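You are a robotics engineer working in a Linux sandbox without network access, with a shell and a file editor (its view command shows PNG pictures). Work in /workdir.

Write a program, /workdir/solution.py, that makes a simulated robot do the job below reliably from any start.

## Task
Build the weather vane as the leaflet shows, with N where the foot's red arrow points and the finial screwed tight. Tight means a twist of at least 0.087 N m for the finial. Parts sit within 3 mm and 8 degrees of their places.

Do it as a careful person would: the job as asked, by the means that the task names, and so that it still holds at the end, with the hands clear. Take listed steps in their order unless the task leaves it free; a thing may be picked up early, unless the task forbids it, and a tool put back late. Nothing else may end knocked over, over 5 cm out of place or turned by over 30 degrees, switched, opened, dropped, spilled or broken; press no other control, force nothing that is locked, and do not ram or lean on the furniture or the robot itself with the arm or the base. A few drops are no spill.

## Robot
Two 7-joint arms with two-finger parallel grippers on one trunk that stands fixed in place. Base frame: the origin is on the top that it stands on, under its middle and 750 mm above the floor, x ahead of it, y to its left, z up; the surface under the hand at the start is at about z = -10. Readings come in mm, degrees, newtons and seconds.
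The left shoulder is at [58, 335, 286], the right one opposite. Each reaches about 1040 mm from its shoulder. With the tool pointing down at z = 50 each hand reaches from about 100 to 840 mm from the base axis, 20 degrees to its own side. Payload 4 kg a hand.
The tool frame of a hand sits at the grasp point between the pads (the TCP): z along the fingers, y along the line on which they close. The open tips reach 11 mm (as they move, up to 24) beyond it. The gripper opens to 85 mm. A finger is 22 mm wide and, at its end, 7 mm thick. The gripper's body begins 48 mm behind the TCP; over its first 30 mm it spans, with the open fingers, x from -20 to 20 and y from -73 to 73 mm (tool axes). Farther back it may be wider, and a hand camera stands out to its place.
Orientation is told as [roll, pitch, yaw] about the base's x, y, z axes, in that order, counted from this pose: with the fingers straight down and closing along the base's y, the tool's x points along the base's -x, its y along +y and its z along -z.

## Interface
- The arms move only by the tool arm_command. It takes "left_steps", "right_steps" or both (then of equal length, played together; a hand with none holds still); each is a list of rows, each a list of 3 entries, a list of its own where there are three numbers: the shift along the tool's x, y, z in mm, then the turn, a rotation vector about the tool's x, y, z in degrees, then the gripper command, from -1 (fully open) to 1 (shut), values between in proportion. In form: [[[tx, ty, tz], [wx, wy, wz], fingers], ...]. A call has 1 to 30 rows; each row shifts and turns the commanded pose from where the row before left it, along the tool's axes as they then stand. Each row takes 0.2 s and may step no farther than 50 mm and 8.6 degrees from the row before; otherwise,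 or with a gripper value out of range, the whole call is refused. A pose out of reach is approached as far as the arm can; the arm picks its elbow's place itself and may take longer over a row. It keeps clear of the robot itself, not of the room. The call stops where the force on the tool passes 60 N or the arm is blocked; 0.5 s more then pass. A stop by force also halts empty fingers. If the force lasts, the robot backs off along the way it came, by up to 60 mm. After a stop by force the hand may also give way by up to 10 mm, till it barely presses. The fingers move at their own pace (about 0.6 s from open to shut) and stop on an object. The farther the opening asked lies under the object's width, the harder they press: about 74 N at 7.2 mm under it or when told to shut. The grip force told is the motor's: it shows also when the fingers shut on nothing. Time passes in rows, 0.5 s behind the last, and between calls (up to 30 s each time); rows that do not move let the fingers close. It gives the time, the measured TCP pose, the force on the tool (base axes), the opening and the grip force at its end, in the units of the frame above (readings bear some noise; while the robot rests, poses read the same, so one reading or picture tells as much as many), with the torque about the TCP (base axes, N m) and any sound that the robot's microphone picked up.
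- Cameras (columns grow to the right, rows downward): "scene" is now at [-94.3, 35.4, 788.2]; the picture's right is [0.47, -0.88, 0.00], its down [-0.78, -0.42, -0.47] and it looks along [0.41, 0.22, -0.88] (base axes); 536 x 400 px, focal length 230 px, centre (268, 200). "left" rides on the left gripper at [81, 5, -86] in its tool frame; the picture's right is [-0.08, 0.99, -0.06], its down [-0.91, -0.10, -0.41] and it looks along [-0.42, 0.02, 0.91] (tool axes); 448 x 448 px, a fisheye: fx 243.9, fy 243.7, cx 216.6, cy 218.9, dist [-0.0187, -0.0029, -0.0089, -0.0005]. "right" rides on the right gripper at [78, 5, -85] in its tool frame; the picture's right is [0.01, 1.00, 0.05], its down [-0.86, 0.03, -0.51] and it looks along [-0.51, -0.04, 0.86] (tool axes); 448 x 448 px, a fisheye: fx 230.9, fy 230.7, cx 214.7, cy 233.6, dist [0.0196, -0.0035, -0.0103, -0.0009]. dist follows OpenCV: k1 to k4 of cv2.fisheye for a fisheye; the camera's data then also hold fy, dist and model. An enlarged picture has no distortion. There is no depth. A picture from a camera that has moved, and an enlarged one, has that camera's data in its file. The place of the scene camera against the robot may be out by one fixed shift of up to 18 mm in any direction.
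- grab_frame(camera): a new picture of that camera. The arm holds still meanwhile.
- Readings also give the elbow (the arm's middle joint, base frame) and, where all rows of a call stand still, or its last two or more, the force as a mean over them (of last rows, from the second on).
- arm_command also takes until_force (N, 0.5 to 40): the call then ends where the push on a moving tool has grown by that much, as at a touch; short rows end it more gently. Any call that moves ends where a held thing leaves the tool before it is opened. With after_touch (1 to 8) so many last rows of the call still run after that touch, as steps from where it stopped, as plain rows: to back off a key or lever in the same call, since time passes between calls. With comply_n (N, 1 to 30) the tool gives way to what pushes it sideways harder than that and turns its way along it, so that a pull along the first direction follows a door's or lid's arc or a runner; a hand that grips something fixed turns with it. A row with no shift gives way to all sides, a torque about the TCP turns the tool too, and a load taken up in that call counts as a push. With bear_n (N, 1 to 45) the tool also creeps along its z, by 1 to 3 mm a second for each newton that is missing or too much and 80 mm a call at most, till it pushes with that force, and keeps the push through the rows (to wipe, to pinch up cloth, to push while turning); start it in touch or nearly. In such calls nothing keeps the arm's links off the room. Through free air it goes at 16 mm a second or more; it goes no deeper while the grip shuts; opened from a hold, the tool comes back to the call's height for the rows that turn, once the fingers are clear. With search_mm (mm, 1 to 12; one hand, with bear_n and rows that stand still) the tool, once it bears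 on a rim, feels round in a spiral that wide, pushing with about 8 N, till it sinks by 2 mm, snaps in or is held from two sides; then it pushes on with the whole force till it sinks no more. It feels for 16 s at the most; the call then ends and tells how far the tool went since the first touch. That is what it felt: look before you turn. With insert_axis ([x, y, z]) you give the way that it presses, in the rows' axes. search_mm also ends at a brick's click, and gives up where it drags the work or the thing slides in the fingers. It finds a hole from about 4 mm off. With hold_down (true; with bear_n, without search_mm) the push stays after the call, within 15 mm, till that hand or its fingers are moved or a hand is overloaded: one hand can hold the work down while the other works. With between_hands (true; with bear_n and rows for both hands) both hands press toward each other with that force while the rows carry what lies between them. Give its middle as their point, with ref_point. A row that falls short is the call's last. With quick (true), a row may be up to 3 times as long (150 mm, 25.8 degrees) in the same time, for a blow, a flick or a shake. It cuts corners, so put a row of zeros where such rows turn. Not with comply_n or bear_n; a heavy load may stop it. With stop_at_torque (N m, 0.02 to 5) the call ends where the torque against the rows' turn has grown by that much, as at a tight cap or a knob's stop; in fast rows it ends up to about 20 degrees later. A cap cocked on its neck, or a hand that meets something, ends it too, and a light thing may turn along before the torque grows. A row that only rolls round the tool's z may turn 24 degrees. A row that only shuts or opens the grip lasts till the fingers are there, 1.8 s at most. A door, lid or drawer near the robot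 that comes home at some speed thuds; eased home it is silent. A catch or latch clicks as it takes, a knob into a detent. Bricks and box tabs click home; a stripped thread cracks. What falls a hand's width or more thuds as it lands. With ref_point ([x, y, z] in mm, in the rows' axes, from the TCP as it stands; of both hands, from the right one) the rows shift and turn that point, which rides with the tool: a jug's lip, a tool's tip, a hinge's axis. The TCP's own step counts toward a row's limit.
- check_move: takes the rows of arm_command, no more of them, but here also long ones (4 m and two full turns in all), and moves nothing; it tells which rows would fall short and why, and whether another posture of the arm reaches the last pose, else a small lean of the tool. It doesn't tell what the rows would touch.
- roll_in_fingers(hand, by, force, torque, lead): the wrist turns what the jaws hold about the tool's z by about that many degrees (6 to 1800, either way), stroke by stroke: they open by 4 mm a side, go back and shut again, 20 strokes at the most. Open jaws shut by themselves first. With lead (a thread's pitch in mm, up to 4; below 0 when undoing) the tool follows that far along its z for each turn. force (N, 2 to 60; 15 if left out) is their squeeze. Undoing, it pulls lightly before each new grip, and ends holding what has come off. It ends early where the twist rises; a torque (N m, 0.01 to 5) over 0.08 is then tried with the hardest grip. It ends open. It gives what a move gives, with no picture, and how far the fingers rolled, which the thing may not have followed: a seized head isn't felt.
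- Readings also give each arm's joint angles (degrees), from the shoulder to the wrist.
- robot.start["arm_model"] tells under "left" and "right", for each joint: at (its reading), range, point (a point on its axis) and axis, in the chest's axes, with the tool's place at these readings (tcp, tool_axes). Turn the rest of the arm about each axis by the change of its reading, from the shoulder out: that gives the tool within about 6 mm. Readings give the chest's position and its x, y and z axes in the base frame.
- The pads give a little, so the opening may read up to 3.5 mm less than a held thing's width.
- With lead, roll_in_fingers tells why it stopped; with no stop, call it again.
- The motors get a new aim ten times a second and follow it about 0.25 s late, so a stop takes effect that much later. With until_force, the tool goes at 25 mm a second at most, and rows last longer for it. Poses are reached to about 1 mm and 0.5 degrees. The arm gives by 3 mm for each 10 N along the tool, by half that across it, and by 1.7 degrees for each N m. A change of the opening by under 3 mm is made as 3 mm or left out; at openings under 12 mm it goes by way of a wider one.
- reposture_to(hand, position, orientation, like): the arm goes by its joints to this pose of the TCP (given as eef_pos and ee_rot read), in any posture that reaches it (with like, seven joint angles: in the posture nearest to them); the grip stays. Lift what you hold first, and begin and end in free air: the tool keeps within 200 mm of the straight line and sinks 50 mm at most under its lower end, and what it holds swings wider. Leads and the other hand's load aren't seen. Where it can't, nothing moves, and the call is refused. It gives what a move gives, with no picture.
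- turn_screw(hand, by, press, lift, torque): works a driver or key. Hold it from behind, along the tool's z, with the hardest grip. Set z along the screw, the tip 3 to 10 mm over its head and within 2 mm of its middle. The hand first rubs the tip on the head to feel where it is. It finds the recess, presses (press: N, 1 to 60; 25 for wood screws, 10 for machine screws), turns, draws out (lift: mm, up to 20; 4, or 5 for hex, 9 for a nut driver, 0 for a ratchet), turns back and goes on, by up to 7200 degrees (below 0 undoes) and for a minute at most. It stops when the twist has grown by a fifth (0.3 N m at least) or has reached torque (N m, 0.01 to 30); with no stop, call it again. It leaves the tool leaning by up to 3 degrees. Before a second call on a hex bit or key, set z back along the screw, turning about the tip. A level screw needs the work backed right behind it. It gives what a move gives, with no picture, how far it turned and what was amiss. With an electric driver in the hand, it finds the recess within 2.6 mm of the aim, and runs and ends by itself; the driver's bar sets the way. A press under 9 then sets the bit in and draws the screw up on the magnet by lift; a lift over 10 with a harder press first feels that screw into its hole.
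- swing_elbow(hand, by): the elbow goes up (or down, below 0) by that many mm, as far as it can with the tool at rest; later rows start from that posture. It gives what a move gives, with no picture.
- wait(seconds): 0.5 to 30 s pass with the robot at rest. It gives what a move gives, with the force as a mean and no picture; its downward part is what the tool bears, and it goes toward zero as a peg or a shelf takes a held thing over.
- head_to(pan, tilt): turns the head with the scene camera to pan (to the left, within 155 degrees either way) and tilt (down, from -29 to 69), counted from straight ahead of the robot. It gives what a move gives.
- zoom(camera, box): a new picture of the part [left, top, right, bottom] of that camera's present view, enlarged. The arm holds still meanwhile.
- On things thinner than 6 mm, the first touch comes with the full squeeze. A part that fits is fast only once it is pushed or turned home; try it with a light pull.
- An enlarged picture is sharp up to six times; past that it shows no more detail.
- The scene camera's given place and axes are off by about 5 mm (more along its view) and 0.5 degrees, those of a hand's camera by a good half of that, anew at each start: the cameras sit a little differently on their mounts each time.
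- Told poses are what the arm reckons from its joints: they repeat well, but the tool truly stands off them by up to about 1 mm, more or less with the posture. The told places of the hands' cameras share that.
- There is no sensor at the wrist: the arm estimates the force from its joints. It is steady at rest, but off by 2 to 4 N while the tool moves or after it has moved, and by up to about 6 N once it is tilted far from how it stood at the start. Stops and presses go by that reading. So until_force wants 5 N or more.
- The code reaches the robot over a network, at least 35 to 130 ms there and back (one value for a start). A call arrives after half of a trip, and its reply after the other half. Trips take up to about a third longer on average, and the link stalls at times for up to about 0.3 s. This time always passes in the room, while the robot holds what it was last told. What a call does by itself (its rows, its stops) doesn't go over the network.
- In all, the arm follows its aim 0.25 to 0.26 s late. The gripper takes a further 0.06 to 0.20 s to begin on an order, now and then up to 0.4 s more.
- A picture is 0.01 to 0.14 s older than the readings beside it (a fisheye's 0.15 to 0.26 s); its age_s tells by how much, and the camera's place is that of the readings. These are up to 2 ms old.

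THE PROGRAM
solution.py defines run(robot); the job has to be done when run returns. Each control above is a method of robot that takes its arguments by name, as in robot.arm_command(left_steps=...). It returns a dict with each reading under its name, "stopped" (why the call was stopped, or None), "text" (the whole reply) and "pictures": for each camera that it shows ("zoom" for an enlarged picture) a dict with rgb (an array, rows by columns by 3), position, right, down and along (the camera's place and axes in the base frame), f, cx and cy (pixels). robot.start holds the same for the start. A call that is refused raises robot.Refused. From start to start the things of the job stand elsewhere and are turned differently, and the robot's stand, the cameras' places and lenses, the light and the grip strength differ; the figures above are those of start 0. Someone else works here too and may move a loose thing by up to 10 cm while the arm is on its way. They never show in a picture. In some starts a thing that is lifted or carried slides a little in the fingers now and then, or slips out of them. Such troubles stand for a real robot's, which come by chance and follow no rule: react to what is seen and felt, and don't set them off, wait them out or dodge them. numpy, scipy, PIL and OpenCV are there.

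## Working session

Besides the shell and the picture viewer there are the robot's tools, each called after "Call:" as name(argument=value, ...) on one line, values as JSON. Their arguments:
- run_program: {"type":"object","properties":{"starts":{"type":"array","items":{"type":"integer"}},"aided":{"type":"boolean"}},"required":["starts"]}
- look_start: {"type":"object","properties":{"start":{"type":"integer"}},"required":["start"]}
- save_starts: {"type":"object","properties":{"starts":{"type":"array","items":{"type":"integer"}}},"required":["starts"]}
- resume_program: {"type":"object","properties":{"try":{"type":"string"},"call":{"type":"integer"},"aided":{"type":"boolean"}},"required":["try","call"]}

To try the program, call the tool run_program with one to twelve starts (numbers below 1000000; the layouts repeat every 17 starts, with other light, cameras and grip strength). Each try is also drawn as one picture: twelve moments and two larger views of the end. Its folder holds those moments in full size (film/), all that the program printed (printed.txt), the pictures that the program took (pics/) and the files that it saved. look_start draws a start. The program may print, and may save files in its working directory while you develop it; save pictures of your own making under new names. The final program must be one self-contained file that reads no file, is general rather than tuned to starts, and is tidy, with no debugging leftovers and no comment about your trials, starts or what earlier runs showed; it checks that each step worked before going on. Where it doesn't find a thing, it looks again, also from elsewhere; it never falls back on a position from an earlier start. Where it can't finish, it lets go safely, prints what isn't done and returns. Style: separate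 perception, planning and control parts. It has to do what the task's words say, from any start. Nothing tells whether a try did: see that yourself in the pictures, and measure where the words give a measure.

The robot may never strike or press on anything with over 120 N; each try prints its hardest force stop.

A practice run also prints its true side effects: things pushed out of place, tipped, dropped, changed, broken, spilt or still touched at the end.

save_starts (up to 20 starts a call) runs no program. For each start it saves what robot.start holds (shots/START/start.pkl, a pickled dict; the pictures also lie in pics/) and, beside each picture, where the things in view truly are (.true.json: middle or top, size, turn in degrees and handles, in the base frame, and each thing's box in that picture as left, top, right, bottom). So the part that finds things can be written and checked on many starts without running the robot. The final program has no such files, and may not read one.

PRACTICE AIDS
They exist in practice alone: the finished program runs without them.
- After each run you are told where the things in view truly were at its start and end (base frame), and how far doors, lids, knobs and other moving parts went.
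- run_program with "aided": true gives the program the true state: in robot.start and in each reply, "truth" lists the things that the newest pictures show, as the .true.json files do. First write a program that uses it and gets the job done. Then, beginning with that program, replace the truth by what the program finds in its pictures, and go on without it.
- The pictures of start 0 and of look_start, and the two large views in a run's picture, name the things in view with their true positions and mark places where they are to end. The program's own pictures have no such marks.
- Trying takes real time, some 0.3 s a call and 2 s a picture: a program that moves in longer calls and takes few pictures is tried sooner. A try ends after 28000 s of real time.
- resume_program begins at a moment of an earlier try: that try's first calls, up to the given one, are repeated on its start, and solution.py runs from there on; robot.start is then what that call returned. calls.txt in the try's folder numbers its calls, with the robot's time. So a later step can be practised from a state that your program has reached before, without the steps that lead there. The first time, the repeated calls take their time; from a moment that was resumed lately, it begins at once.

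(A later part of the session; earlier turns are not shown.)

Call:
run_program(starts=[122,123,124,127,129,134,138,142,143,147,150,152])

```text
start 122: the program ran to its end; ended at 1345 s after 585 calls; force stops 0; side effects: none; picture: runs/031_start122/film.png
truly, at the start (base frame, mm): rain cone middle [743.0, 482.0, 4.0], turned -105.0 degrees; short sleeve middle [241.0, 139.0, 5.0], turned -160.0 degrees; compass cross middle [396.0, 430.0, 7.0], turned -15.0 degrees; copper ball middle [336.0, 688.0, 9.0], turned -167.0 degrees; long sleeve middle [-30.0, 75.0, 14.0], turned -99.0 degrees; bearing ring middle [295.0, 618.0, -1.0], turned -75.0 degrees; fish vane middle [151.0, 79.0, 17.0], turned -69.0 degrees; north letter middle [586.0, 607.0, 22.0], turned 151.0 degrees; east letter middle [52.0, -115.0, 22.0], turned -169.0 degrees; south letter middle [206.0, -103.0, 22.0], turned 123.0 degrees; west letter middle [347.0, 168.0, 22.0], turned -150.0 degrees; finial middle [66.0, 244.0, 4.0], turned 145.0 degrees; leaflet middle [624.0, 135.0, 130.0], turned -138.0 degrees
truly, at the end (base frame, mm): rain cone middle [324.0, 267.0, 12.0], turned -179.0 degrees; short sleeve middle [323.0, 265.0, 33.0], turned 155.0 degrees; compass cross middle [323.0, 266.0, 57.0], turned -45.0 degrees; copper ball middle [323.0, 266.0, 85.0], turned 149.0 degrees; long sleeve middle [323.0, 265.0, 120.0], turned -25.0 degrees; bearing ring middle [323.0, 266.0, 145.0], turned -74.0 degrees; fish vane middle [324.0, 266.0, 173.0], turned -135.0 degrees; north letter middle [384.0, 206.0, 82.0], turned -45.0 degrees; east letter middle [263.0, 206.0, 82.0], turned -135.0 degrees; south letter middle [263.0, 327.0, 82.0], turned -45.0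 degrees; west letter middle [383.0, 326.0, 82.0], turned -135.0 degrees; finial middle [323.0, 266.0, 200.0], turned 63.0 degrees
The weather vane is built and its finial is tight.
setbacks 6 [583 t1340 r1815] find_o

start 123: the program ran to its end; ended at 1171 s after 471 calls; force stops 0; side effects: none; picture: runs/031_start123/film.png
truly, at the start (base frame, mm): rain cone middle [140.0, -184.0, 5.0], turned -114.0 degrees; short sleeve middle [222.0, -36.0, 6.0], turned 76.0 degrees; compass cross middle [520.0, 261.0, 8.0], turned 132.0 degrees; copper ball middle [242.0, 379.0, 10.0], turned -131.0 degrees; long sleeve middle [471.0, -106.0, 16.0], turned 4.0 degrees; bearing ring middle [41.0, 234.0, 0.0], turned -5.0 degrees; fish vane middle [420.0, -352.0, 19.0], turned 135.0 degrees; north letter middle [341.0, -471.0, 24.0], turned -3.0 degrees; east letter middle [380.0, -524.0, 24.0], turned -49.0 degrees; south letter middle [241.0, -258.0, 24.0], turned 115.0 degrees; west letter middle [280.0, -382.0, 24.0], turned 94.0 degrees; finial middle [308.0, -563.0, 6.0], turned 56.0 degrees; leaflet middle [638.0, -243.0, 122.0], turned -92.0 degrees
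truly, at the end (base frame, mm): rain cone middle [327.0, -153.0, 14.0], turned -92.0 degrees; short sleeve middle [327.0, -153.0, 36.0], turned 112.0 degrees; compass cross middle [326.0, -153.0, 61.0], turned 97.0 degrees; copper ball middle [326.0, -154.0, 91.0], turned -110.0 degrees; long sleeve middle [326.0, -154.0, 129.0], turned -4.0 degrees; bearing ring middle [327.0, -153.0, 155.0], turned -3.0 degrees; fish vane middle [326.0, -153.0, 185.0], turned -84.0 degrees; north letter middle [416.0, -143.0, 88.0], turned 7.0 degrees; east letter middle [337.0, -243.0, 88.0], turned -84.0 degrees; south letter middle [236.0, -164.0, 88.0], turned 7.0 degrees; west letter middle [316.0, -63.0, 88.0], turned 96.0 degrees; finial middle [326.0, -153.0, 213.0], turned 137.0 degrees
The weather vane is built and its finial is tight.
setbacks 0 [469 t1165 r1337] find_o

start 124: the program ran to its end; ended at 471 s after 249 calls; force stops 0; side effects: none; picture: runs/031_start124/film.png
truly, at the start (base frame, mm): rain cone middle [421.0, -93.0, 1.0], turned 51.0 degrees; short sleeve middle [216.0, 366.0, 2.0], turned -63.0 degrees; compass cross middle [285.0, 94.0, 4.0], turned 28.0 degrees; copper ball middle [91.0, -40.0, 6.0], turned 134.0 degrees; long sleeve middle [312.0, 284.0, 12.0], turned -77.0 degrees; bearing ring middle [92.0, 242.0, -4.0], turned -60.0 degrees; fish vane middle [501.0, -460.0, 15.0], turned 33.0 degrees; north letter middle [187.0, -358.0, 20.0], turned 144.0 degrees; east letter middle [282.0, -352.0, 20.0], turned -130.0 degrees; south letter middle [362.0, -630.0, 20.0], turned 9.0 degrees; west letter middle [422.0, -258.0, 20.0], turned 133.0 degrees; finial middle [226.0, -463.0, 2.0], turned -135.0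 degrees; leaflet middle [630.0, 7.0, 124.0], turned -74.0 degrees
truly, at the end (base frame, mm): 
Not mounted: rain cone, short sleeve, compass cross, S, N, W, E, copper ball, long sleeve, bearing ring, fish vane, finial (the rain cone could not be mounted: it is out of sight or out of reach).
setbacks 7 [247 t436 r1796] SETBACK

start 127: the program ran to its end; ended at 1151 s after 735 calls; force stops 0; side effects: none; picture: runs/031_start127/film.png
truly, at the start (base frame, mm): rain cone middle [20.0, 672.0, 2.0], turned -152.0 degrees; short sleeve middle [267.0, 641.0, 3.0], turned -19.0 degrees; compass cross middle [375.0, 463.0, 5.0], turned -14.0 degrees; copper ball middle [370.0, 733.0, 7.0], turned -163.0 degrees; long sleeve middle [213.0, 619.0, 12.0], turned -132.0 degrees; bearing ring middle [233.0, 526.0, -4.0], turned 2.0 degrees; fish vane middle [265.0, -207.0, 15.0], turned 117.0 degrees; north letter middle [97.0, 248.0, 21.0], turned 111.0 degrees; east letter middle [85.0, -14.0, 21.0], turned 34.0 degrees; south letter middle [419.0, 41.0, 21.0], turned -88.0 degrees; west letter middle [42.0, 165.0, 21.0], turned 40.0 degrees; finial middle [332.0, 97.0, 2.0], turned 175.0 degrees; leaflet middle [603.0, 205.0, 132.0], turned -94.0 degrees
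truly, at the end (base frame, mm): rain cone middle [267.0, 266.0, 10.0], turned 118.0 degrees; compass cross middle [267.0, 265.0, 58.0], turned -90.0 degrees; copper ball middle [370.0, 733.0, 7.0], turned -163.0 degrees; long sleeve middle [213.0, 619.0, 12.0], turned -132.0 degrees; bearing ring middle [233.0, 526.0, -4.0], turned 2.0 degrees; fish vane middle [265.0, -207.0, 15.0], turned 117.0 degrees; north letter middle [356.0, 265.0, 84.0], turned 0.0 degrees; east letter middle [85.0, -14.0, 21.0], turned 34.0 degrees; south letter middle [176.0, 266.0, 84.0], turned 0.0 degrees; west letter middle [270.0, 313.0, 73.0], turned 93.0 degrees; finial middle [332.0, 97.0, 2.0], turned 175.0 degrees
Not mounted: W, E, copper ball, long sleeve, bearing ring, fish vane, finial (the W could not be mounted: it is out of sight or out of reach).
setbacks 9 [733 t1141 r1816] SETBAC

start 129: the program ran to its end; ended at 908 s after 402 calls; force stops 0; side effects: none; picture: runs/031_start129/film.png
truly, at the start (base frame, mm): rain cone middle [449.0, -148.0, 2.0], turned -98.0 degrees; short sleeve middle [144.0, 302.0, 3.0], turned 154.0 degrees; compass cross middle [251.0, 10.0, 5.0], turned 6.0 degrees; copper ball middle [17.0, 145.0, 7.0], turned 62.0 degrees; long sleeve middle [-33.0, 185.0, 12.0], turned -147.0 degrees; bearing ring middle [-122.0, 64.0, -3.0], turned -122.0 degrees; fish vane middle [622.0, -450.0, 15.0], turned -79.0 degrees; north letter middle [404.0, -250.0, 20.0], turned -172.0 degrees; east letter middle [205.0, -269.0, 20.0], turned -114.0 degrees; south letter middle [520.0, -507.0, 20.0], turned -88.0 degrees; west letter middle [461.0, -364.0, 20.0], turned 11.0 degrees; finial middle [463.0, -645.0, 3.0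], turned -20.0 degrees; leaflet middle [571.0, 22.0, 128.0], turned -49.0 degrees
truly, at the end (base frame, mm): rain cone middle [314.0, -200.0, 10.0], turned -111.0 degrees; short sleeve middle [314.0, -201.0, 31.0], turned 140.0 degrees; compass cross middle [314.0, -200.0, 54.0], turned 32.0 degrees; copper ball middle [17.0, 145.0, 7.0], turned 62.0 degrees; long sleeve middle [-33.0, 185.0, 12.0], turned -147.0 degrees; bearing ring middle [-122.0, 64.0, -3.0], turned -122.0 degrees; fish vane middle [622.0, -450.0, 15.0], turned -79.0 degrees; north letter middle [385.0, -156.0, 79.0], turned 32.0 degrees; east letter middle [115.0, -139.0, 20.0], turned -135.0 degrees; south letter middle [243.0, -245.0, 79.0], turned 32.0 degrees; west letter middle [368.0, -103.0, 0.0], turned 122.0 degrees; finial middle [463.0, -645.0, 3.0], turned -20.0 degrees
Not mounted: W, E, copper ball, long sleeve, bearing ring, fish vane, finial (the W could not be mounted: it is out of sight or out of reach).
setbacks 9 [400 t873 r1719] SETBACK

start 134: the program ran to its end; ended at 952 s after 545 calls; force stops 0; side effects: wv w on the floor; picture: runs/031_start134/film.png
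truly, at the start (base frame, mm): rain cone middle [594.0, 470.0, 10.0], turned 140.0 degrees; short sleeve middle [475.0, 533.0, 11.0], turned -91.0 degrees; compass cross middle [325.0, 426.0, 13.0], turned 89.0 degrees; copper ball middle [194.0, 171.0, 15.0], turned -28.0 degrees; long sleeve middle [388.0, 145.0, 20.0], turned -106.0 degrees; bearing ring middle [386.0, 675.0, 5.0], turned -179.0 degrees; fish vane middle [106.0, -144.0, 24.0], turned 174.0 degrees; north letter middle [541.0, 643.0, 29.0], turned -59.0 degrees; east letter middle [87.0, 152.0, 29.0], turned 45.0 degrees; south letter middle [327.0, 56.0, 29.0], turned 115.0 degrees; west letter middle [-134.0, -69.0, 29.0], turned -169.0 degrees; finial middle [244.0, -8.0, 11.0], turned 53.0 degrees; leaflet middle [535.0, 56.0, 132.0], turned -133.0 degrees
truly, at the end (base frame, mm): rain cone middle [293.0, 204.0, 18.0], turned 127.0 degrees; short sleeve middle [292.0, 203.0, 40.0], turned -89.0 degrees; compass cross middle [292.0, 204.0, 65.0], turned 46.0 degrees; copper ball middle [194.0, 171.0, 15.0], turned -28.0 degrees; long sleeve middle [388.0, 145.0, 20.0], turned -106.0 degrees; bearing ring middle [386.0, 675.0, 5.0], turned -179.0 degrees; fish vane middle [106.0, -144.0, 24.0], turned 174.0 degrees; north letter middle [355.0, 143.0, 91.0], turned -44.0 degrees; east letter middle [87.0, 152.0, 29.0], turned 45.0 degrees; south letter middle [228.0, 265.0, 91.0], turned -44.0 degrees; finial middle [244.0, -8.0, 11.0], turned 53.0 degrees
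Not mounted: W, E, copper ball, long sleeve, bearing ring, fish vane, finial (the W could not be mounted: it is out of sight or out of reach).
setbacks 9 [543 t944 r1475] SETBACK

start 138: the program ran to its end; ended at 513 s after 241 calls; force stops 0; side effects: none; picture: runs/031_start138/film.png
truly, at the start (base frame, mm): rain cone middle [299.0, 134.0, 1.0], turned -160.0 degrees; short sleeve middle [393.0, 770.0, 2.0], turned 44.0 degrees; compass cross middle [284.0, 533.0, 4.0], turned -51.0 degrees; copper ball middle [386.0, 296.0, 6.0], turned 13.0 degrees; long sleeve middle [82.0, 561.0, 11.0], turned -131.0 degrees; bearing ring middle [364.0, 822.0, -4.0], turned 161.0 degrees; fish vane middle [52.0, -120.0, 14.0], turned -26.0 degrees; north letter middle [104.0, 193.0, 19.0], turned -67.0 degrees; east letter middle [160.0, -99.0, 19.0], turned -34.0 degrees; south letter middle [298.0, 212.0, 19.0], turned -131.0 degrees; west letter middle [221.0, 831.0, 19.0], turned -52.0 degrees; finial middle [266.0, -19.0, 2.0], turned 159.0 degrees; leaflet middle [593.0, 306.0, 116.0], turned -106.0 degrees
truly, at the end (base frame, mm): rain cone middle [354.0, 132.0, 1.0], turned -16.0 degrees; short sleeve middle [393.0, 770.0, 2.0], turned 44.0 degrees; compass cross middle [284.0, 533.0, 4.0], turned -51.0 degrees; copper ball middle [386.0, 296.0, 6.0], turned 13.0 degrees; long sleeve middle [82.0, 561.0, 11.0], turned -131.0 degrees; bearing ring middle [364.0, 822.0, -4.0], turned 161.0 degrees; fish vane middle [52.0, -120.0, 14.0], turned -26.0 degrees; north letter middle [104.0, 193.0, 19.0], turned -67.0 degrees; east letter middle [160.0, -99.0, 19.0], turned -34.0 degrees; south letter middle [298.0, 212.0,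 19.0], turned -131.0 degrees; west letter middle [221.0, 831.0, 19.0], turned -52.0 degrees; finial middle [266.0, -19.0, 2.0], turned 159.0 degrees
Not mounted: rain cone, short sleeve, compass cross, S, N, W, E, copper ball, long sleeve, bearing ring, fish vane, finial (the rain cone could not be mounted: it is out of sight or out of reach).
setbacks 7 [239 t478 r1302] SETBACK

start 142: the program ran to its end; ended at 1046 s after 526 calls; force stops 0; side effects: none; picture: runs/031_start142/film.png
truly, at the start (base frame, mm): rain cone middle [356.0, 498.0, 1.0], turned 0.0 degrees; short sleeve middle [294.0, 85.0, 2.0], turned -87.0 degrees; compass cross middle [344.0, 219.0, 4.0], turned 53.0 degrees; copper ball middle [139.0, -3.0, 6.0], turned -158.0 degrees; long sleeve middle [528.0, 462.0, 12.0], turned 115.0 degrees; bearing ring middle [510.0, 396.0, -4.0], turned 123.0 degrees; fish vane middle [236.0, -375.0, 15.0], turned -95.0 degrees; north letter middle [114.0, -123.0, 20.0], turned -89.0 degrees; east letter middle [-4.0, -438.0, 20.0], turned -149.0 degrees; south letter middle [311.0, -101.0, 20.0], turned 53.0 degrees; west letter middle [227.0, -84.0, 20.0], turned -179.0 degrees; finial middle [135.0, -409.0, 2.0], turned 140.0 degrees; leaflet middle [614.0, -4.0, 125.0], turned -102.0 degrees
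truly, at the end (base frame, mm): rain cone middle [261.0, -3.0, 9.0], turned -86.0 degrees; short sleeve middle [262.0, -2.0, 32.0], turned -86.0 degrees; compass cross middle [262.0, -3.0, 57.0], turned 81.0 degrees; copper ball middle [422.0, 155.0, 6.0], turned -128.0 degrees; long sleeve middle [528.0, 462.0, 12.0], turned 115.0 degrees; bearing ring middle [510.0, 396.0, -4.0], turned 123.0 degrees; fish vane middle [236.0, -375.0, 15.0], turned -95.0 degrees; north letter middle [351.0, -16.0, 84.0], turned -8.0 degrees; east letter middle [-4.0, -438.0, 20.0], turned -149.0 degrees; south letter middle [172.0, 10.0, 84.0], turned -9.0 degrees; west letter middle [342.0, 91.0, -1.0], turned -73.0 degrees; finial middle [135.0, -409.0, 2.0], turned 140.0 degrees
Not mounted: W, E, copper ball, long sleeve, bearing ring, fish vane, finial (the W could not be mounted: it is out of sight or out of reach).
setbacks 10 [523 t1009 r1923] SETBAC

start 143: the program ran to its end; ended at 1468 s after 574 calls; force stops 0; side effects: none; picture: runs/031_start143/film.png
truly, at the start (base frame, mm): rain cone middle [326.0, 318.0, 5.0], turned 27.0 degrees; short sleeve middle [-17.0, 646.0, 6.0], turned 17.0 degrees; compass cross middle [240.0, 491.0, 8.0], turned 170.0 degrees; copper ball middle [23.0, 466.0, 10.0], turned 62.0 degrees; long sleeve middle [202.0, 367.0, 15.0], turned 114.0 degrees; bearing ring middle [187.0, 709.0, -1.0], turned 6.0 degrees; fish vane middle [430.0, 9.0, 18.0], turned 170.0 degrees; north letter middle [248.0, 45.0, 23.0], turned -161.0 degrees; east letter middle [65.0, -139.0, 23.0], turned 152.0 degrees; south letter middle [277.0, -279.0, 23.0], turned -122.0 degrees; west letter middle [292.0, 170.0, 23.0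], turned 53.0 degrees; finial middle [222.0, 178.0, 5.0], turned 174.0 degrees; leaflet middle [545.0, 284.0, 132.0], turned -94.0 degrees
truly, at the end (base frame, mm): rain cone middle [204.0, 286.0, 13.0], turned 78.0 degrees; compass cross middle [204.0, 286.0, 59.0], turned -177.0 degrees; copper ball middle [203.0, 286.0, 88.0], turned 5.0 degrees; long sleeve middle [203.0, 286.0, 124.0], turned -123.0 degrees; bearing ring middle [203.0, 286.0, 150.0], turned 10.0 degrees; fish vane middle [203.0, 287.0, 179.0], turned -84.0 degrees; north letter middle [291.0, 291.0, 85.0], turned 3.0 degrees; east letter middle [207.0, 199.0, 85.0], turned -88.0 degrees; south letter middle [116.0, 283.0, 85.0], turned 3.0 degrees; west letter middle [200.0, 374.0, 85.0], turned 93.0 degrees; finial middle [203.0, 286.0, 206.0], turned -110.0 degrees
The weather vane is built and its finial is tight.
setbacks 10 [572 t1463 r2020] find_o

start 147: the program ran to its end; ended at 1425 s after 585 calls; force stops 0; side effects: none; picture: runs/031_start147/film.png
truly, at the start (base frame, mm): rain cone middle [208.0, 502.0, 9.0], turned 131.0 degrees; short sleeve middle [159.0, 178.0, 10.0], turned -58.0 degrees; compass cross middle [404.0, 201.0, 12.0], turned 101.0 degrees; copper ball middle [232.0, 222.0, 14.0], turned -174.0 degrees; long sleeve middle [137.0, 38.0, 19.0], turned -88.0 degrees; bearing ring middle [269.0, 362.0, 3.0], turned 114.0 degrees; fish vane middle [377.0, -198.0, 22.0], turned -161.0 degrees; north letter middle [303.0, 78.0, 28.0], turned 176.0 degrees; east letter middle [146.0, -163.0, 28.0], turned -27.0 degrees; south letter middle [382.0, -322.0, 28.0], turned -136.0 degrees; west letter middle [410.0, -37.0, 28.0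], turned 75.0 degrees; finial middle [166.0, -446.0, 9.0], turned -46.0 degrees; leaflet middle [657.0, -17.0, 136.0], turned -89.0 degrees
truly, at the end (base frame, mm): rain cone middle [295.0, -38.0, 17.0], turned 143.0 degrees; short sleeve middle [294.0, -37.0, 39.0], turned 11.0 degrees; compass cross middle [295.0, -38.0, 65.0], turned 177.0 degrees; copper ball middle [294.0, -38.0, 95.0], turned 138.0 degrees; long sleeve middle [294.0, -38.0, 132.0], turned -125.0 degrees; bearing ring middle [295.0, -38.0, 158.0], turned 37.0 degrees; fish vane middle [295.0, -37.0, 188.0], turned -93.0 degrees; north letter middle [385.0, -42.0, 91.0], turned -3.0 degrees; east letter middle [290.0, -127.0, 91.0], turned -93.0 degrees; south letter middle [205.0, -33.0, 91.0], turned -3.0 degrees; west letter middle [299.0, 52.0, 91.0], turned -93.0 degrees; finial middle [294.0, -38.0, 216.0], turned 99.0 degrees
The weather vane is built and its finial is tight.
setbacks 6 [583 t1420 r1862] find_o

start 150: the program ran to its end; ended at 1242 s after 495 calls; force stops 0; side effects: none; picture: runs/031_start150/film.png
truly, at the start (base frame, mm): rain cone middle [143.0, 793.0, 1.0], turned -135.0 degrees; short sleeve middle [367.0, 657.0, 2.0], turned -95.0 degrees; compass cross middle [340.0, 489.0, 4.0], turned -113.0 degrees; copper ball middle [5.0, 510.0, 6.0], turned 92.0 degrees; long sleeve middle [152.0, 697.0, 11.0], turned -18.0 degrees; bearing ring middle [146.0, 377.0, -4.0], turned 53.0 degrees; fish vane middle [372.0, -212.0, 15.0], turned -117.0 degrees; north letter middle [211.0, -104.0, 20.0], turned 51.0 degrees; east letter middle [325.0, 212.0, 20.0], turned -116.0 degrees; south letter middle [307.0, 46.0, 20.0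], turned 89.0 degrees; west letter middle [252.0, -223.0, 20.0], turned -157.0 degrees; finial middle [219.0, 91.0, 2.0], turned -84.0 degrees; leaflet middle [607.0, 289.0, 123.0], turned -91.0 degrees
truly, at the end (base frame, mm): rain cone middle [244.0, 281.0, 9.0], turned 140.0 degrees; compass cross middle [244.0, 282.0, 56.0], turned -175.0 degrees; copper ball middle [244.0, 282.0, 85.0], turned -38.0 degrees; bearing ring middle [244.0, 281.0, 147.0], turned 42.0 degrees; fish vane middle [244.0, 282.0, 176.0], turned -85.0 degrees; north letter middle [332.0, 290.0, 82.0], turned 6.0 degrees; east letter middle [252.0, 194.0, 82.0], turned -85.0 degrees; south letter middle [156.0, 273.0, 82.0], turned 5.0 degrees; west letter middle [236.0, 355.0, 85.0], turned -89.0 degrees; finial middle [244.0, 281.0, 204.0], turned 143.0 degrees
The weather vane is built and its finial is tight.
setbacks 1 [493 t1237 r1359] find_o

start 152: the program ran to its end; ended at 1394 s after 553 calls; force stops 0; side effects: none; picture: runs/031_start152/film.png
truly, at the start (base frame, mm): rain cone middle [136.0, 239.0, 7.0], turned 169.0 degrees; short sleeve middle [193.0, -31.0, 8.0], turned -128.0 degrees; compass cross middle [360.0, 32.0, 10.0], turned -91.0 degrees; copper ball middle [17.0, 219.0, 12.0], turned 111.0 degrees; long sleeve middle [78.0, -20.0, 17.0], turned -98.0 degrees; bearing ring middle [199.0, 245.0, 1.0], turned -143.0 degrees; fish vane middle [443.0, -293.0, 20.0], turned 74.0 degrees; north letter middle [261.0, -315.0, 25.0], turned 45.0 degrees; east letter middle [474.0, -539.0, 25.0], turned -119.0 degrees; south letter middle [389.0, -157.0, 25.0], turned 47.0 degrees; west letter middle [246.0, -397.0, 25.0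], turned -166.0 degrees; finial middle [202.0, -352.0, 7.0], turned 19.0 degrees
truly, at the end (base frame, mm): rain cone middle [258.0, -184.0, 15.0], turned 164.0 degrees; compass cross middle [257.0, -184.0, 61.0], turned -171.0 degrees; copper ball middle [258.0, -185.0, 89.0], turned 105.0 degrees; long sleeve middle [258.0, -185.0, 125.0], turned -134.0 degrees; bearing ring middle [258.0, -185.0, 151.0], turned 92.0 degrees; fish vane middle [258.0, -184.0, 179.0], turned -81.0 degrees; north letter middle [343.0, -171.0, 86.0], turned 9.0 degrees; east letter middle [271.0, -270.0, 86.0], turned -81.0 degrees; south letter middle [171.0, -198.0, 86.0], turned 9.0 degrees; west letter middle [244.0, -98.0, 86.0], turned -81.0 degrees; finial middle [258.0, -184.0, 207.0], turned 177.0 degrees
The weather vane is built and its finial is tight.
setbacks 8 [551 t1388 r1841] find_o
```

```bash
cd /workdir && ls runs | tail -15 && wc -l src/*.py && cat dev/sb dev/lg
```

```text
030_start131
030_start132
030_start134
031_start122
031_start123
031_start124
031_start127
031_start129
031_start134
031_start138
031_start142
031_start143
031_start147
031_start150
031_start152
   137 src/a_geometry.py
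   202 src/b1_shapes.py
   103 src/b2_scene.py
   165 src/c1_fit.py
   233 src/c2_find.py
   205 src/d1_kinematics.py
    55 src/d2_plan.py
   214 src/d3_grasp.py
   199 src/e1_control.py
   202 src/f1_lookout.py
   231 src/f2_fitter.py
  1946 total
#!/bin/bash
for d in /workdir/runs/$1*; do echo "== $(basename $d) $(grep -c 'found no way' $d/log.txt)"; grep -h "SETBACK\|STOP" $d/log.txt | grep -v "found no way" | sed -E 's/ t[0-9]+ r[0-9]+\]/]/; s/SETBACK //; s/stopped .(left|right) hand.: //; s/\] \[[^]]*\] the/] the/; s/; the commanded.*//' | awk '{k=$0; sub(/^[^ ]* /,"",k); if(k!=p)print; p=k}' | head -${2:-8} | cut -c1-170; done
#!/bin/bash
# lg RUN_START [from-regex] : compact log
f=$(ls -d /workdir/runs/*$1 | tail -1)/log.txt
sed -n "/${2:-=====}/,\$p" $f | sed -E 's/ t[0-9]+ r[0-9]+\]/]/; s/ [0-9.]+s / /; s/the force on the tool changed by as much as was asked/TOUCH/; s/\{.until_force.: ([0-9]+)\}/u\1/; s/\{\} //; s/arm_ //; s/; the commanded pose (now lies|is now)[^|]*(got|one)//; s/stopped (in row [0-9]+ )?.(left|right) hand.: //; s/, / /g; s/shown/sh/' | cut -c1-${W:-210}
```

```bash
cd /workdir && cat src/f2_fitter.py
```

```text
SQUEEZE, SOFT_SQUEEZE = 11.0, 6.5   # the jaws are asked to shut this far under a part's width; the rain cone is rubber
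THREAD_PITCH = 1.5
TWIST = 0.12                        # N m, safely over the 0.087 that counts as tight
MOVES_PER_STEP = 24


class Fitter:
    """Takes the parts and puts them in their places."""

    def __init__(self, lookout):
        self.lookout, self.hands, self.scene = lookout, lookout.hands, lookout.scene

    def do_step(self, name):
        """Makes one move after the other, planning anew each time, till the part is seen in its place."""
        trouble, misses = "the moves have run out", 0
        for hand in self.hands:
            hand.arm.shunned.clear()
        for _ in range(MOVES_PER_STEP):
            try:
                self.track_down(name)
                if name in self.scene.mounted:
                    return
                self.make_move(name)
            except Setback as setback:
                trouble = setback
            misses = 0 if name in self.scene.poses or any(hand.load for hand in self.hands) else misses + 1
            if misses > 4:
                break
        raise Setback(f"the {name} could not be mounted: {trouble}")

    def track_down(self, name):
        """Finds any part that has left a hand, and this one if its place isn't known."""
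        scene, wanted = self.scene, {name}
        for hand in self.hands:
            if hand.load and hand.pinches:
                return
            if hand.load:
                wanted.add(hand.load)
                scene.last_seen[hand.load], hand.load = hand.pose @ hand.hold, None
        if name not in scene.poses and name in scene.last_seen:
            if length((scene.last_seen[name] - scene.goal(name))[:2, 3]) < 40:
                self.accept(name, is_fast=name != "finial")
        self.lookout.search(wanted, looks=8)

    def make_move(self, name):
        move = plan_step(self.scene, self.hands, name)
        if move is None:
            if name in self.scene.poses:
                self.scene.remove(name)
            raise Setback("it is out of sight or out of reach")
        if move.put.hand.load:
            (self.mount if move.mounts else self.set_down)(move.name, move.put)
        elif move.name == "finial" and rise_left(self.scene, "finial", move.take.pose):
            self.screw_again(move.take)
        else:
            self.take(move.name, move.take)

    def accept(self, name, is_fast=True):
        if self.lookout.inspect(name) and is_fast:
            self.scene.mounted.append(name)

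    def confirm(self, hand, name, pose):
        """Where exactly the part is that was thought to rest at this pose."""
        scene = self.scene
        picture = hand.camera.close_up(placed(pose, scene.shapes[name].corners), 15)
        finding = find_again(picture, scene, name, pose)
        if finding.support < PLAIN:
            scene.remove(name)
            raise Setback(f"the {name} is not where it was")
        scene.poses[name] = finding.pose
        if length(step_between(pose, finding.pose)) > 8:
            raise Setback(f"the {name} has moved")
        return finding.pose

    @contextmanager
    def around(self, name, stance):
        """Brings the open jaws round a part, by sight, and afterwards takes the hand back."""
        hand, grasp, pose = stance.hand, stance.grasp, stance.pose
        hand.grip(grasp.width + PLAY)
        self.lookout.go(hand, stance.posture)
        hand.glide(shift(stance.way) @ pose @ grasp.tool)
        try:
            for share in (0.35, 0):
                pose = self.confirm(hand, name, pose)
                if hand.feel(shift(share * stance.way) @ pose @ grasp.tool, 5, 10):
                    hand.arm.shunned.append(stance.posture)
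                    raise Setback(f"the way to the {name} is blocked")
            yield hand
        finally:
            hand.withdraw(shift(stance.way) @ pose @ grasp.tool)

    def take(self, name, stance):
        width = stance.grasp.width
        with self.around(name, stance) as hand:
            hand.grip(width - (SOFT_SQUEEZE if name == "rain cone" else SQUEEZE))
            hand.settle(2)
            if not hand.pinches or hand.gap > width + 2.5:
                hand.grip(width + PLAY)
                hand.arm.shunned.append(stance.posture)
                raise Setback(f"the jaws have missed the {name}")
            hand.load, hand.hold, hand.width, hand.slide = name, inverse(stance.grasp.tool), width, 0
            self.scene.remove(name)
        self.check_hold(hand)

    def check_hold(self, hand, also=()):
        """Measures how the load sits in the hand. Returns the picture, which shows these points too."""
        scene, name = self.scene, hand.load
        if not hand.pinches:
            raise Setback("the part has left the hand")
        picture = hand.camera.close_up([*placed(hand.pose @ hand.hold, scene.shapes[name].corners), *also], 14)
        squash = max(100 * (1 - (hand.gap + 1) / hand.width), 2) if name == "rain cone" else 0
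        finding = measure_hold(picture, scene, name, hand.pose, hand.hold, squash)
        if finding.support > 0.55:
            hand.slide += (hand.pose @ hand.hold - finding.pose)[2, 3]
            hand.hold = inverse(hand.pose) @ finding.pose
        return picture

    def set_down(self, name, stance):
        hand = stance.hand
        self.lookout.go(hand, stance.posture)
        hand.settle()
        self.check_hold(hand)
        target = stance.pose @ inverse(hand.hold)
        hand.feel(shift(0.3 * stance.way) @ target, 5, 10)
        hand.feel(raised(target, -1.5), 3, 7)
        hand.release()
        self.scene.poses[name] = stance.pose
        hand.withdraw(shift(stance.way) @ hand.aim)

    def put_aside(self, hand):
        """Puts down whatever the hand still holds."""
        move = hand.load and hand.pinches and plan_move(self.scene, self.hands, hand.load, aside=True)
        if move:
            self.set_down(move.name, move.put)

    def mount(self, name, stance):
        """Puts the held part on its carrier and looks whether it is home. If it won't go on, it is put aside."""
        scene, hand, carrier = self.scene, stance.hand, STEPS[name][0]
        goal, rise = stance.pose, mounting_rise(scene, name)
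        self.lookout.go(hand, stance.posture)
        hand.glide(shift(stance.way) @ goal @ inverse(hand.hold))
        picture = self.check_hold(hand, goal[:3, 3] + np.outer((rise, rise - 40), Z))
        seen = refit(picture, scene, carrier, scene.poses[carrier], (0.5, 0.5, 0, 0, 0, 0, 0),
                     covers=[(scene.shapes[name], hand.pose @ hand.hold)])
        if seen.support > LIKELY:
            goal = seen.pose @ inverse(scene.poses[carrier]) @ goal
        above = shift(stance.way) @ goal @ inverse(hand.hold)
        try:
            hand.glide(above)
            self.lower(hand, goal, rise)
            if name == "finial":
                self.start_thread(hand)
            is_fast = name != "finial" or self.screw_tight(hand)
            hand.release()
        finally:
            hand.withdraw(raised(hand.aim, (above - hand.aim)[2, 3]))
            self.put_aside(hand)
        self.accept(name, is_fast)

    def lower(self, hand, goal, rise):
        """Lowers the held part on its carrier till it is home, or so nearly that it slides the rest."""
        def offset():
            return (hand.pose @ hand.hold - goal)[:3, 3]

        doubt = hand.slide + 3.5 * (hand.load in LETTERS)   # a slide is seen but roughly, and the cross dips
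        for _ in range(3):
            hand.feel(raised(hand.aim, -offset()[2] - 7), 4, 10)
            _say("left", offset(), "rise", rise)  #DBG
            if offset()[2] + doubt < 3 or not hand.pinches or hand.load == "finial":
                return
            is_threaded, doubt = hand.press(15, search_mm=4), 0
            self.check_hold(hand)
            _say("left", offset())  #DBG
            if is_threaded and offset()[2] < min(12, 0.4 * rise):
                return
            if length(offset()[:2]) > 4.5:
                break
        raise Setback("it doesn't go home")

    @staticmethod
    def start_thread(hand):
        """Turns the held finial back and then on by nearly a turn, and tries it with a light pull."""
        for sense in (-1, 1):
            hand.wind(sense, 7)
        seat = hand.aim
        if not hand.feel(raised(seat, 8), 1, 8):
            raise Setback("the thread has not caught")
        hand.feel(seat, 1, 10)

    @staticmethod
    def screw_tight(hand):
        """Turns the finial till it stops. Returns whether it has then borne the full twist."""
        stops = (hand.screw(1800, THREAD_PITCH, TWIST) for _ in range(6))
        return "torque" in next(filter(None, stops), "")

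    def screw_again(self, stance):
        """Backs a finial that is not tight in its place off by a turn, and screws it on anew."""
        with self.around("finial", stance) as hand:
            hand.screw(-360, -THREAD_PITCH, TWIST)
            is_fast = self.screw_tight(hand)
            hand.grip(stance.grasp.width + PLAY)
        self.accept("finial", is_fast)

    def let_go(self):
        """Leaves both hands empty and clear."""
        for hand in self.hands:
            with suppress(Setback):
                self.put_aside(hand)
        for hand in self.hands:
            with suppress(Setback):
                self.lookout.park(hand)


def run(robot):
    link, scene = Link(robot), Scene()
    hands = [Hand(link, "left"), Hand(link, "right")]
    hands[0].other, hands[1].other = hands[::-1]
    lookout = Lookout(link, hands, scene)
    fitter = Fitter(lookout)
    try:
        lookout.get_bearings()
        lookout.search(STEPS, looks=10)
        for name in STEPS:
            if name not in ONLY: continue  #DBG
            fitter.do_step(name)
        print("The weather vane is built and its finial is tight.")
    except Setback as setback:
        print(f"Not mounted: {', '.join(name for name in STEPS if name not in scene.mounted)} ({setback}).")
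    finally:
        fitter.let_go()
ONLY=STEPS  #DBG
```

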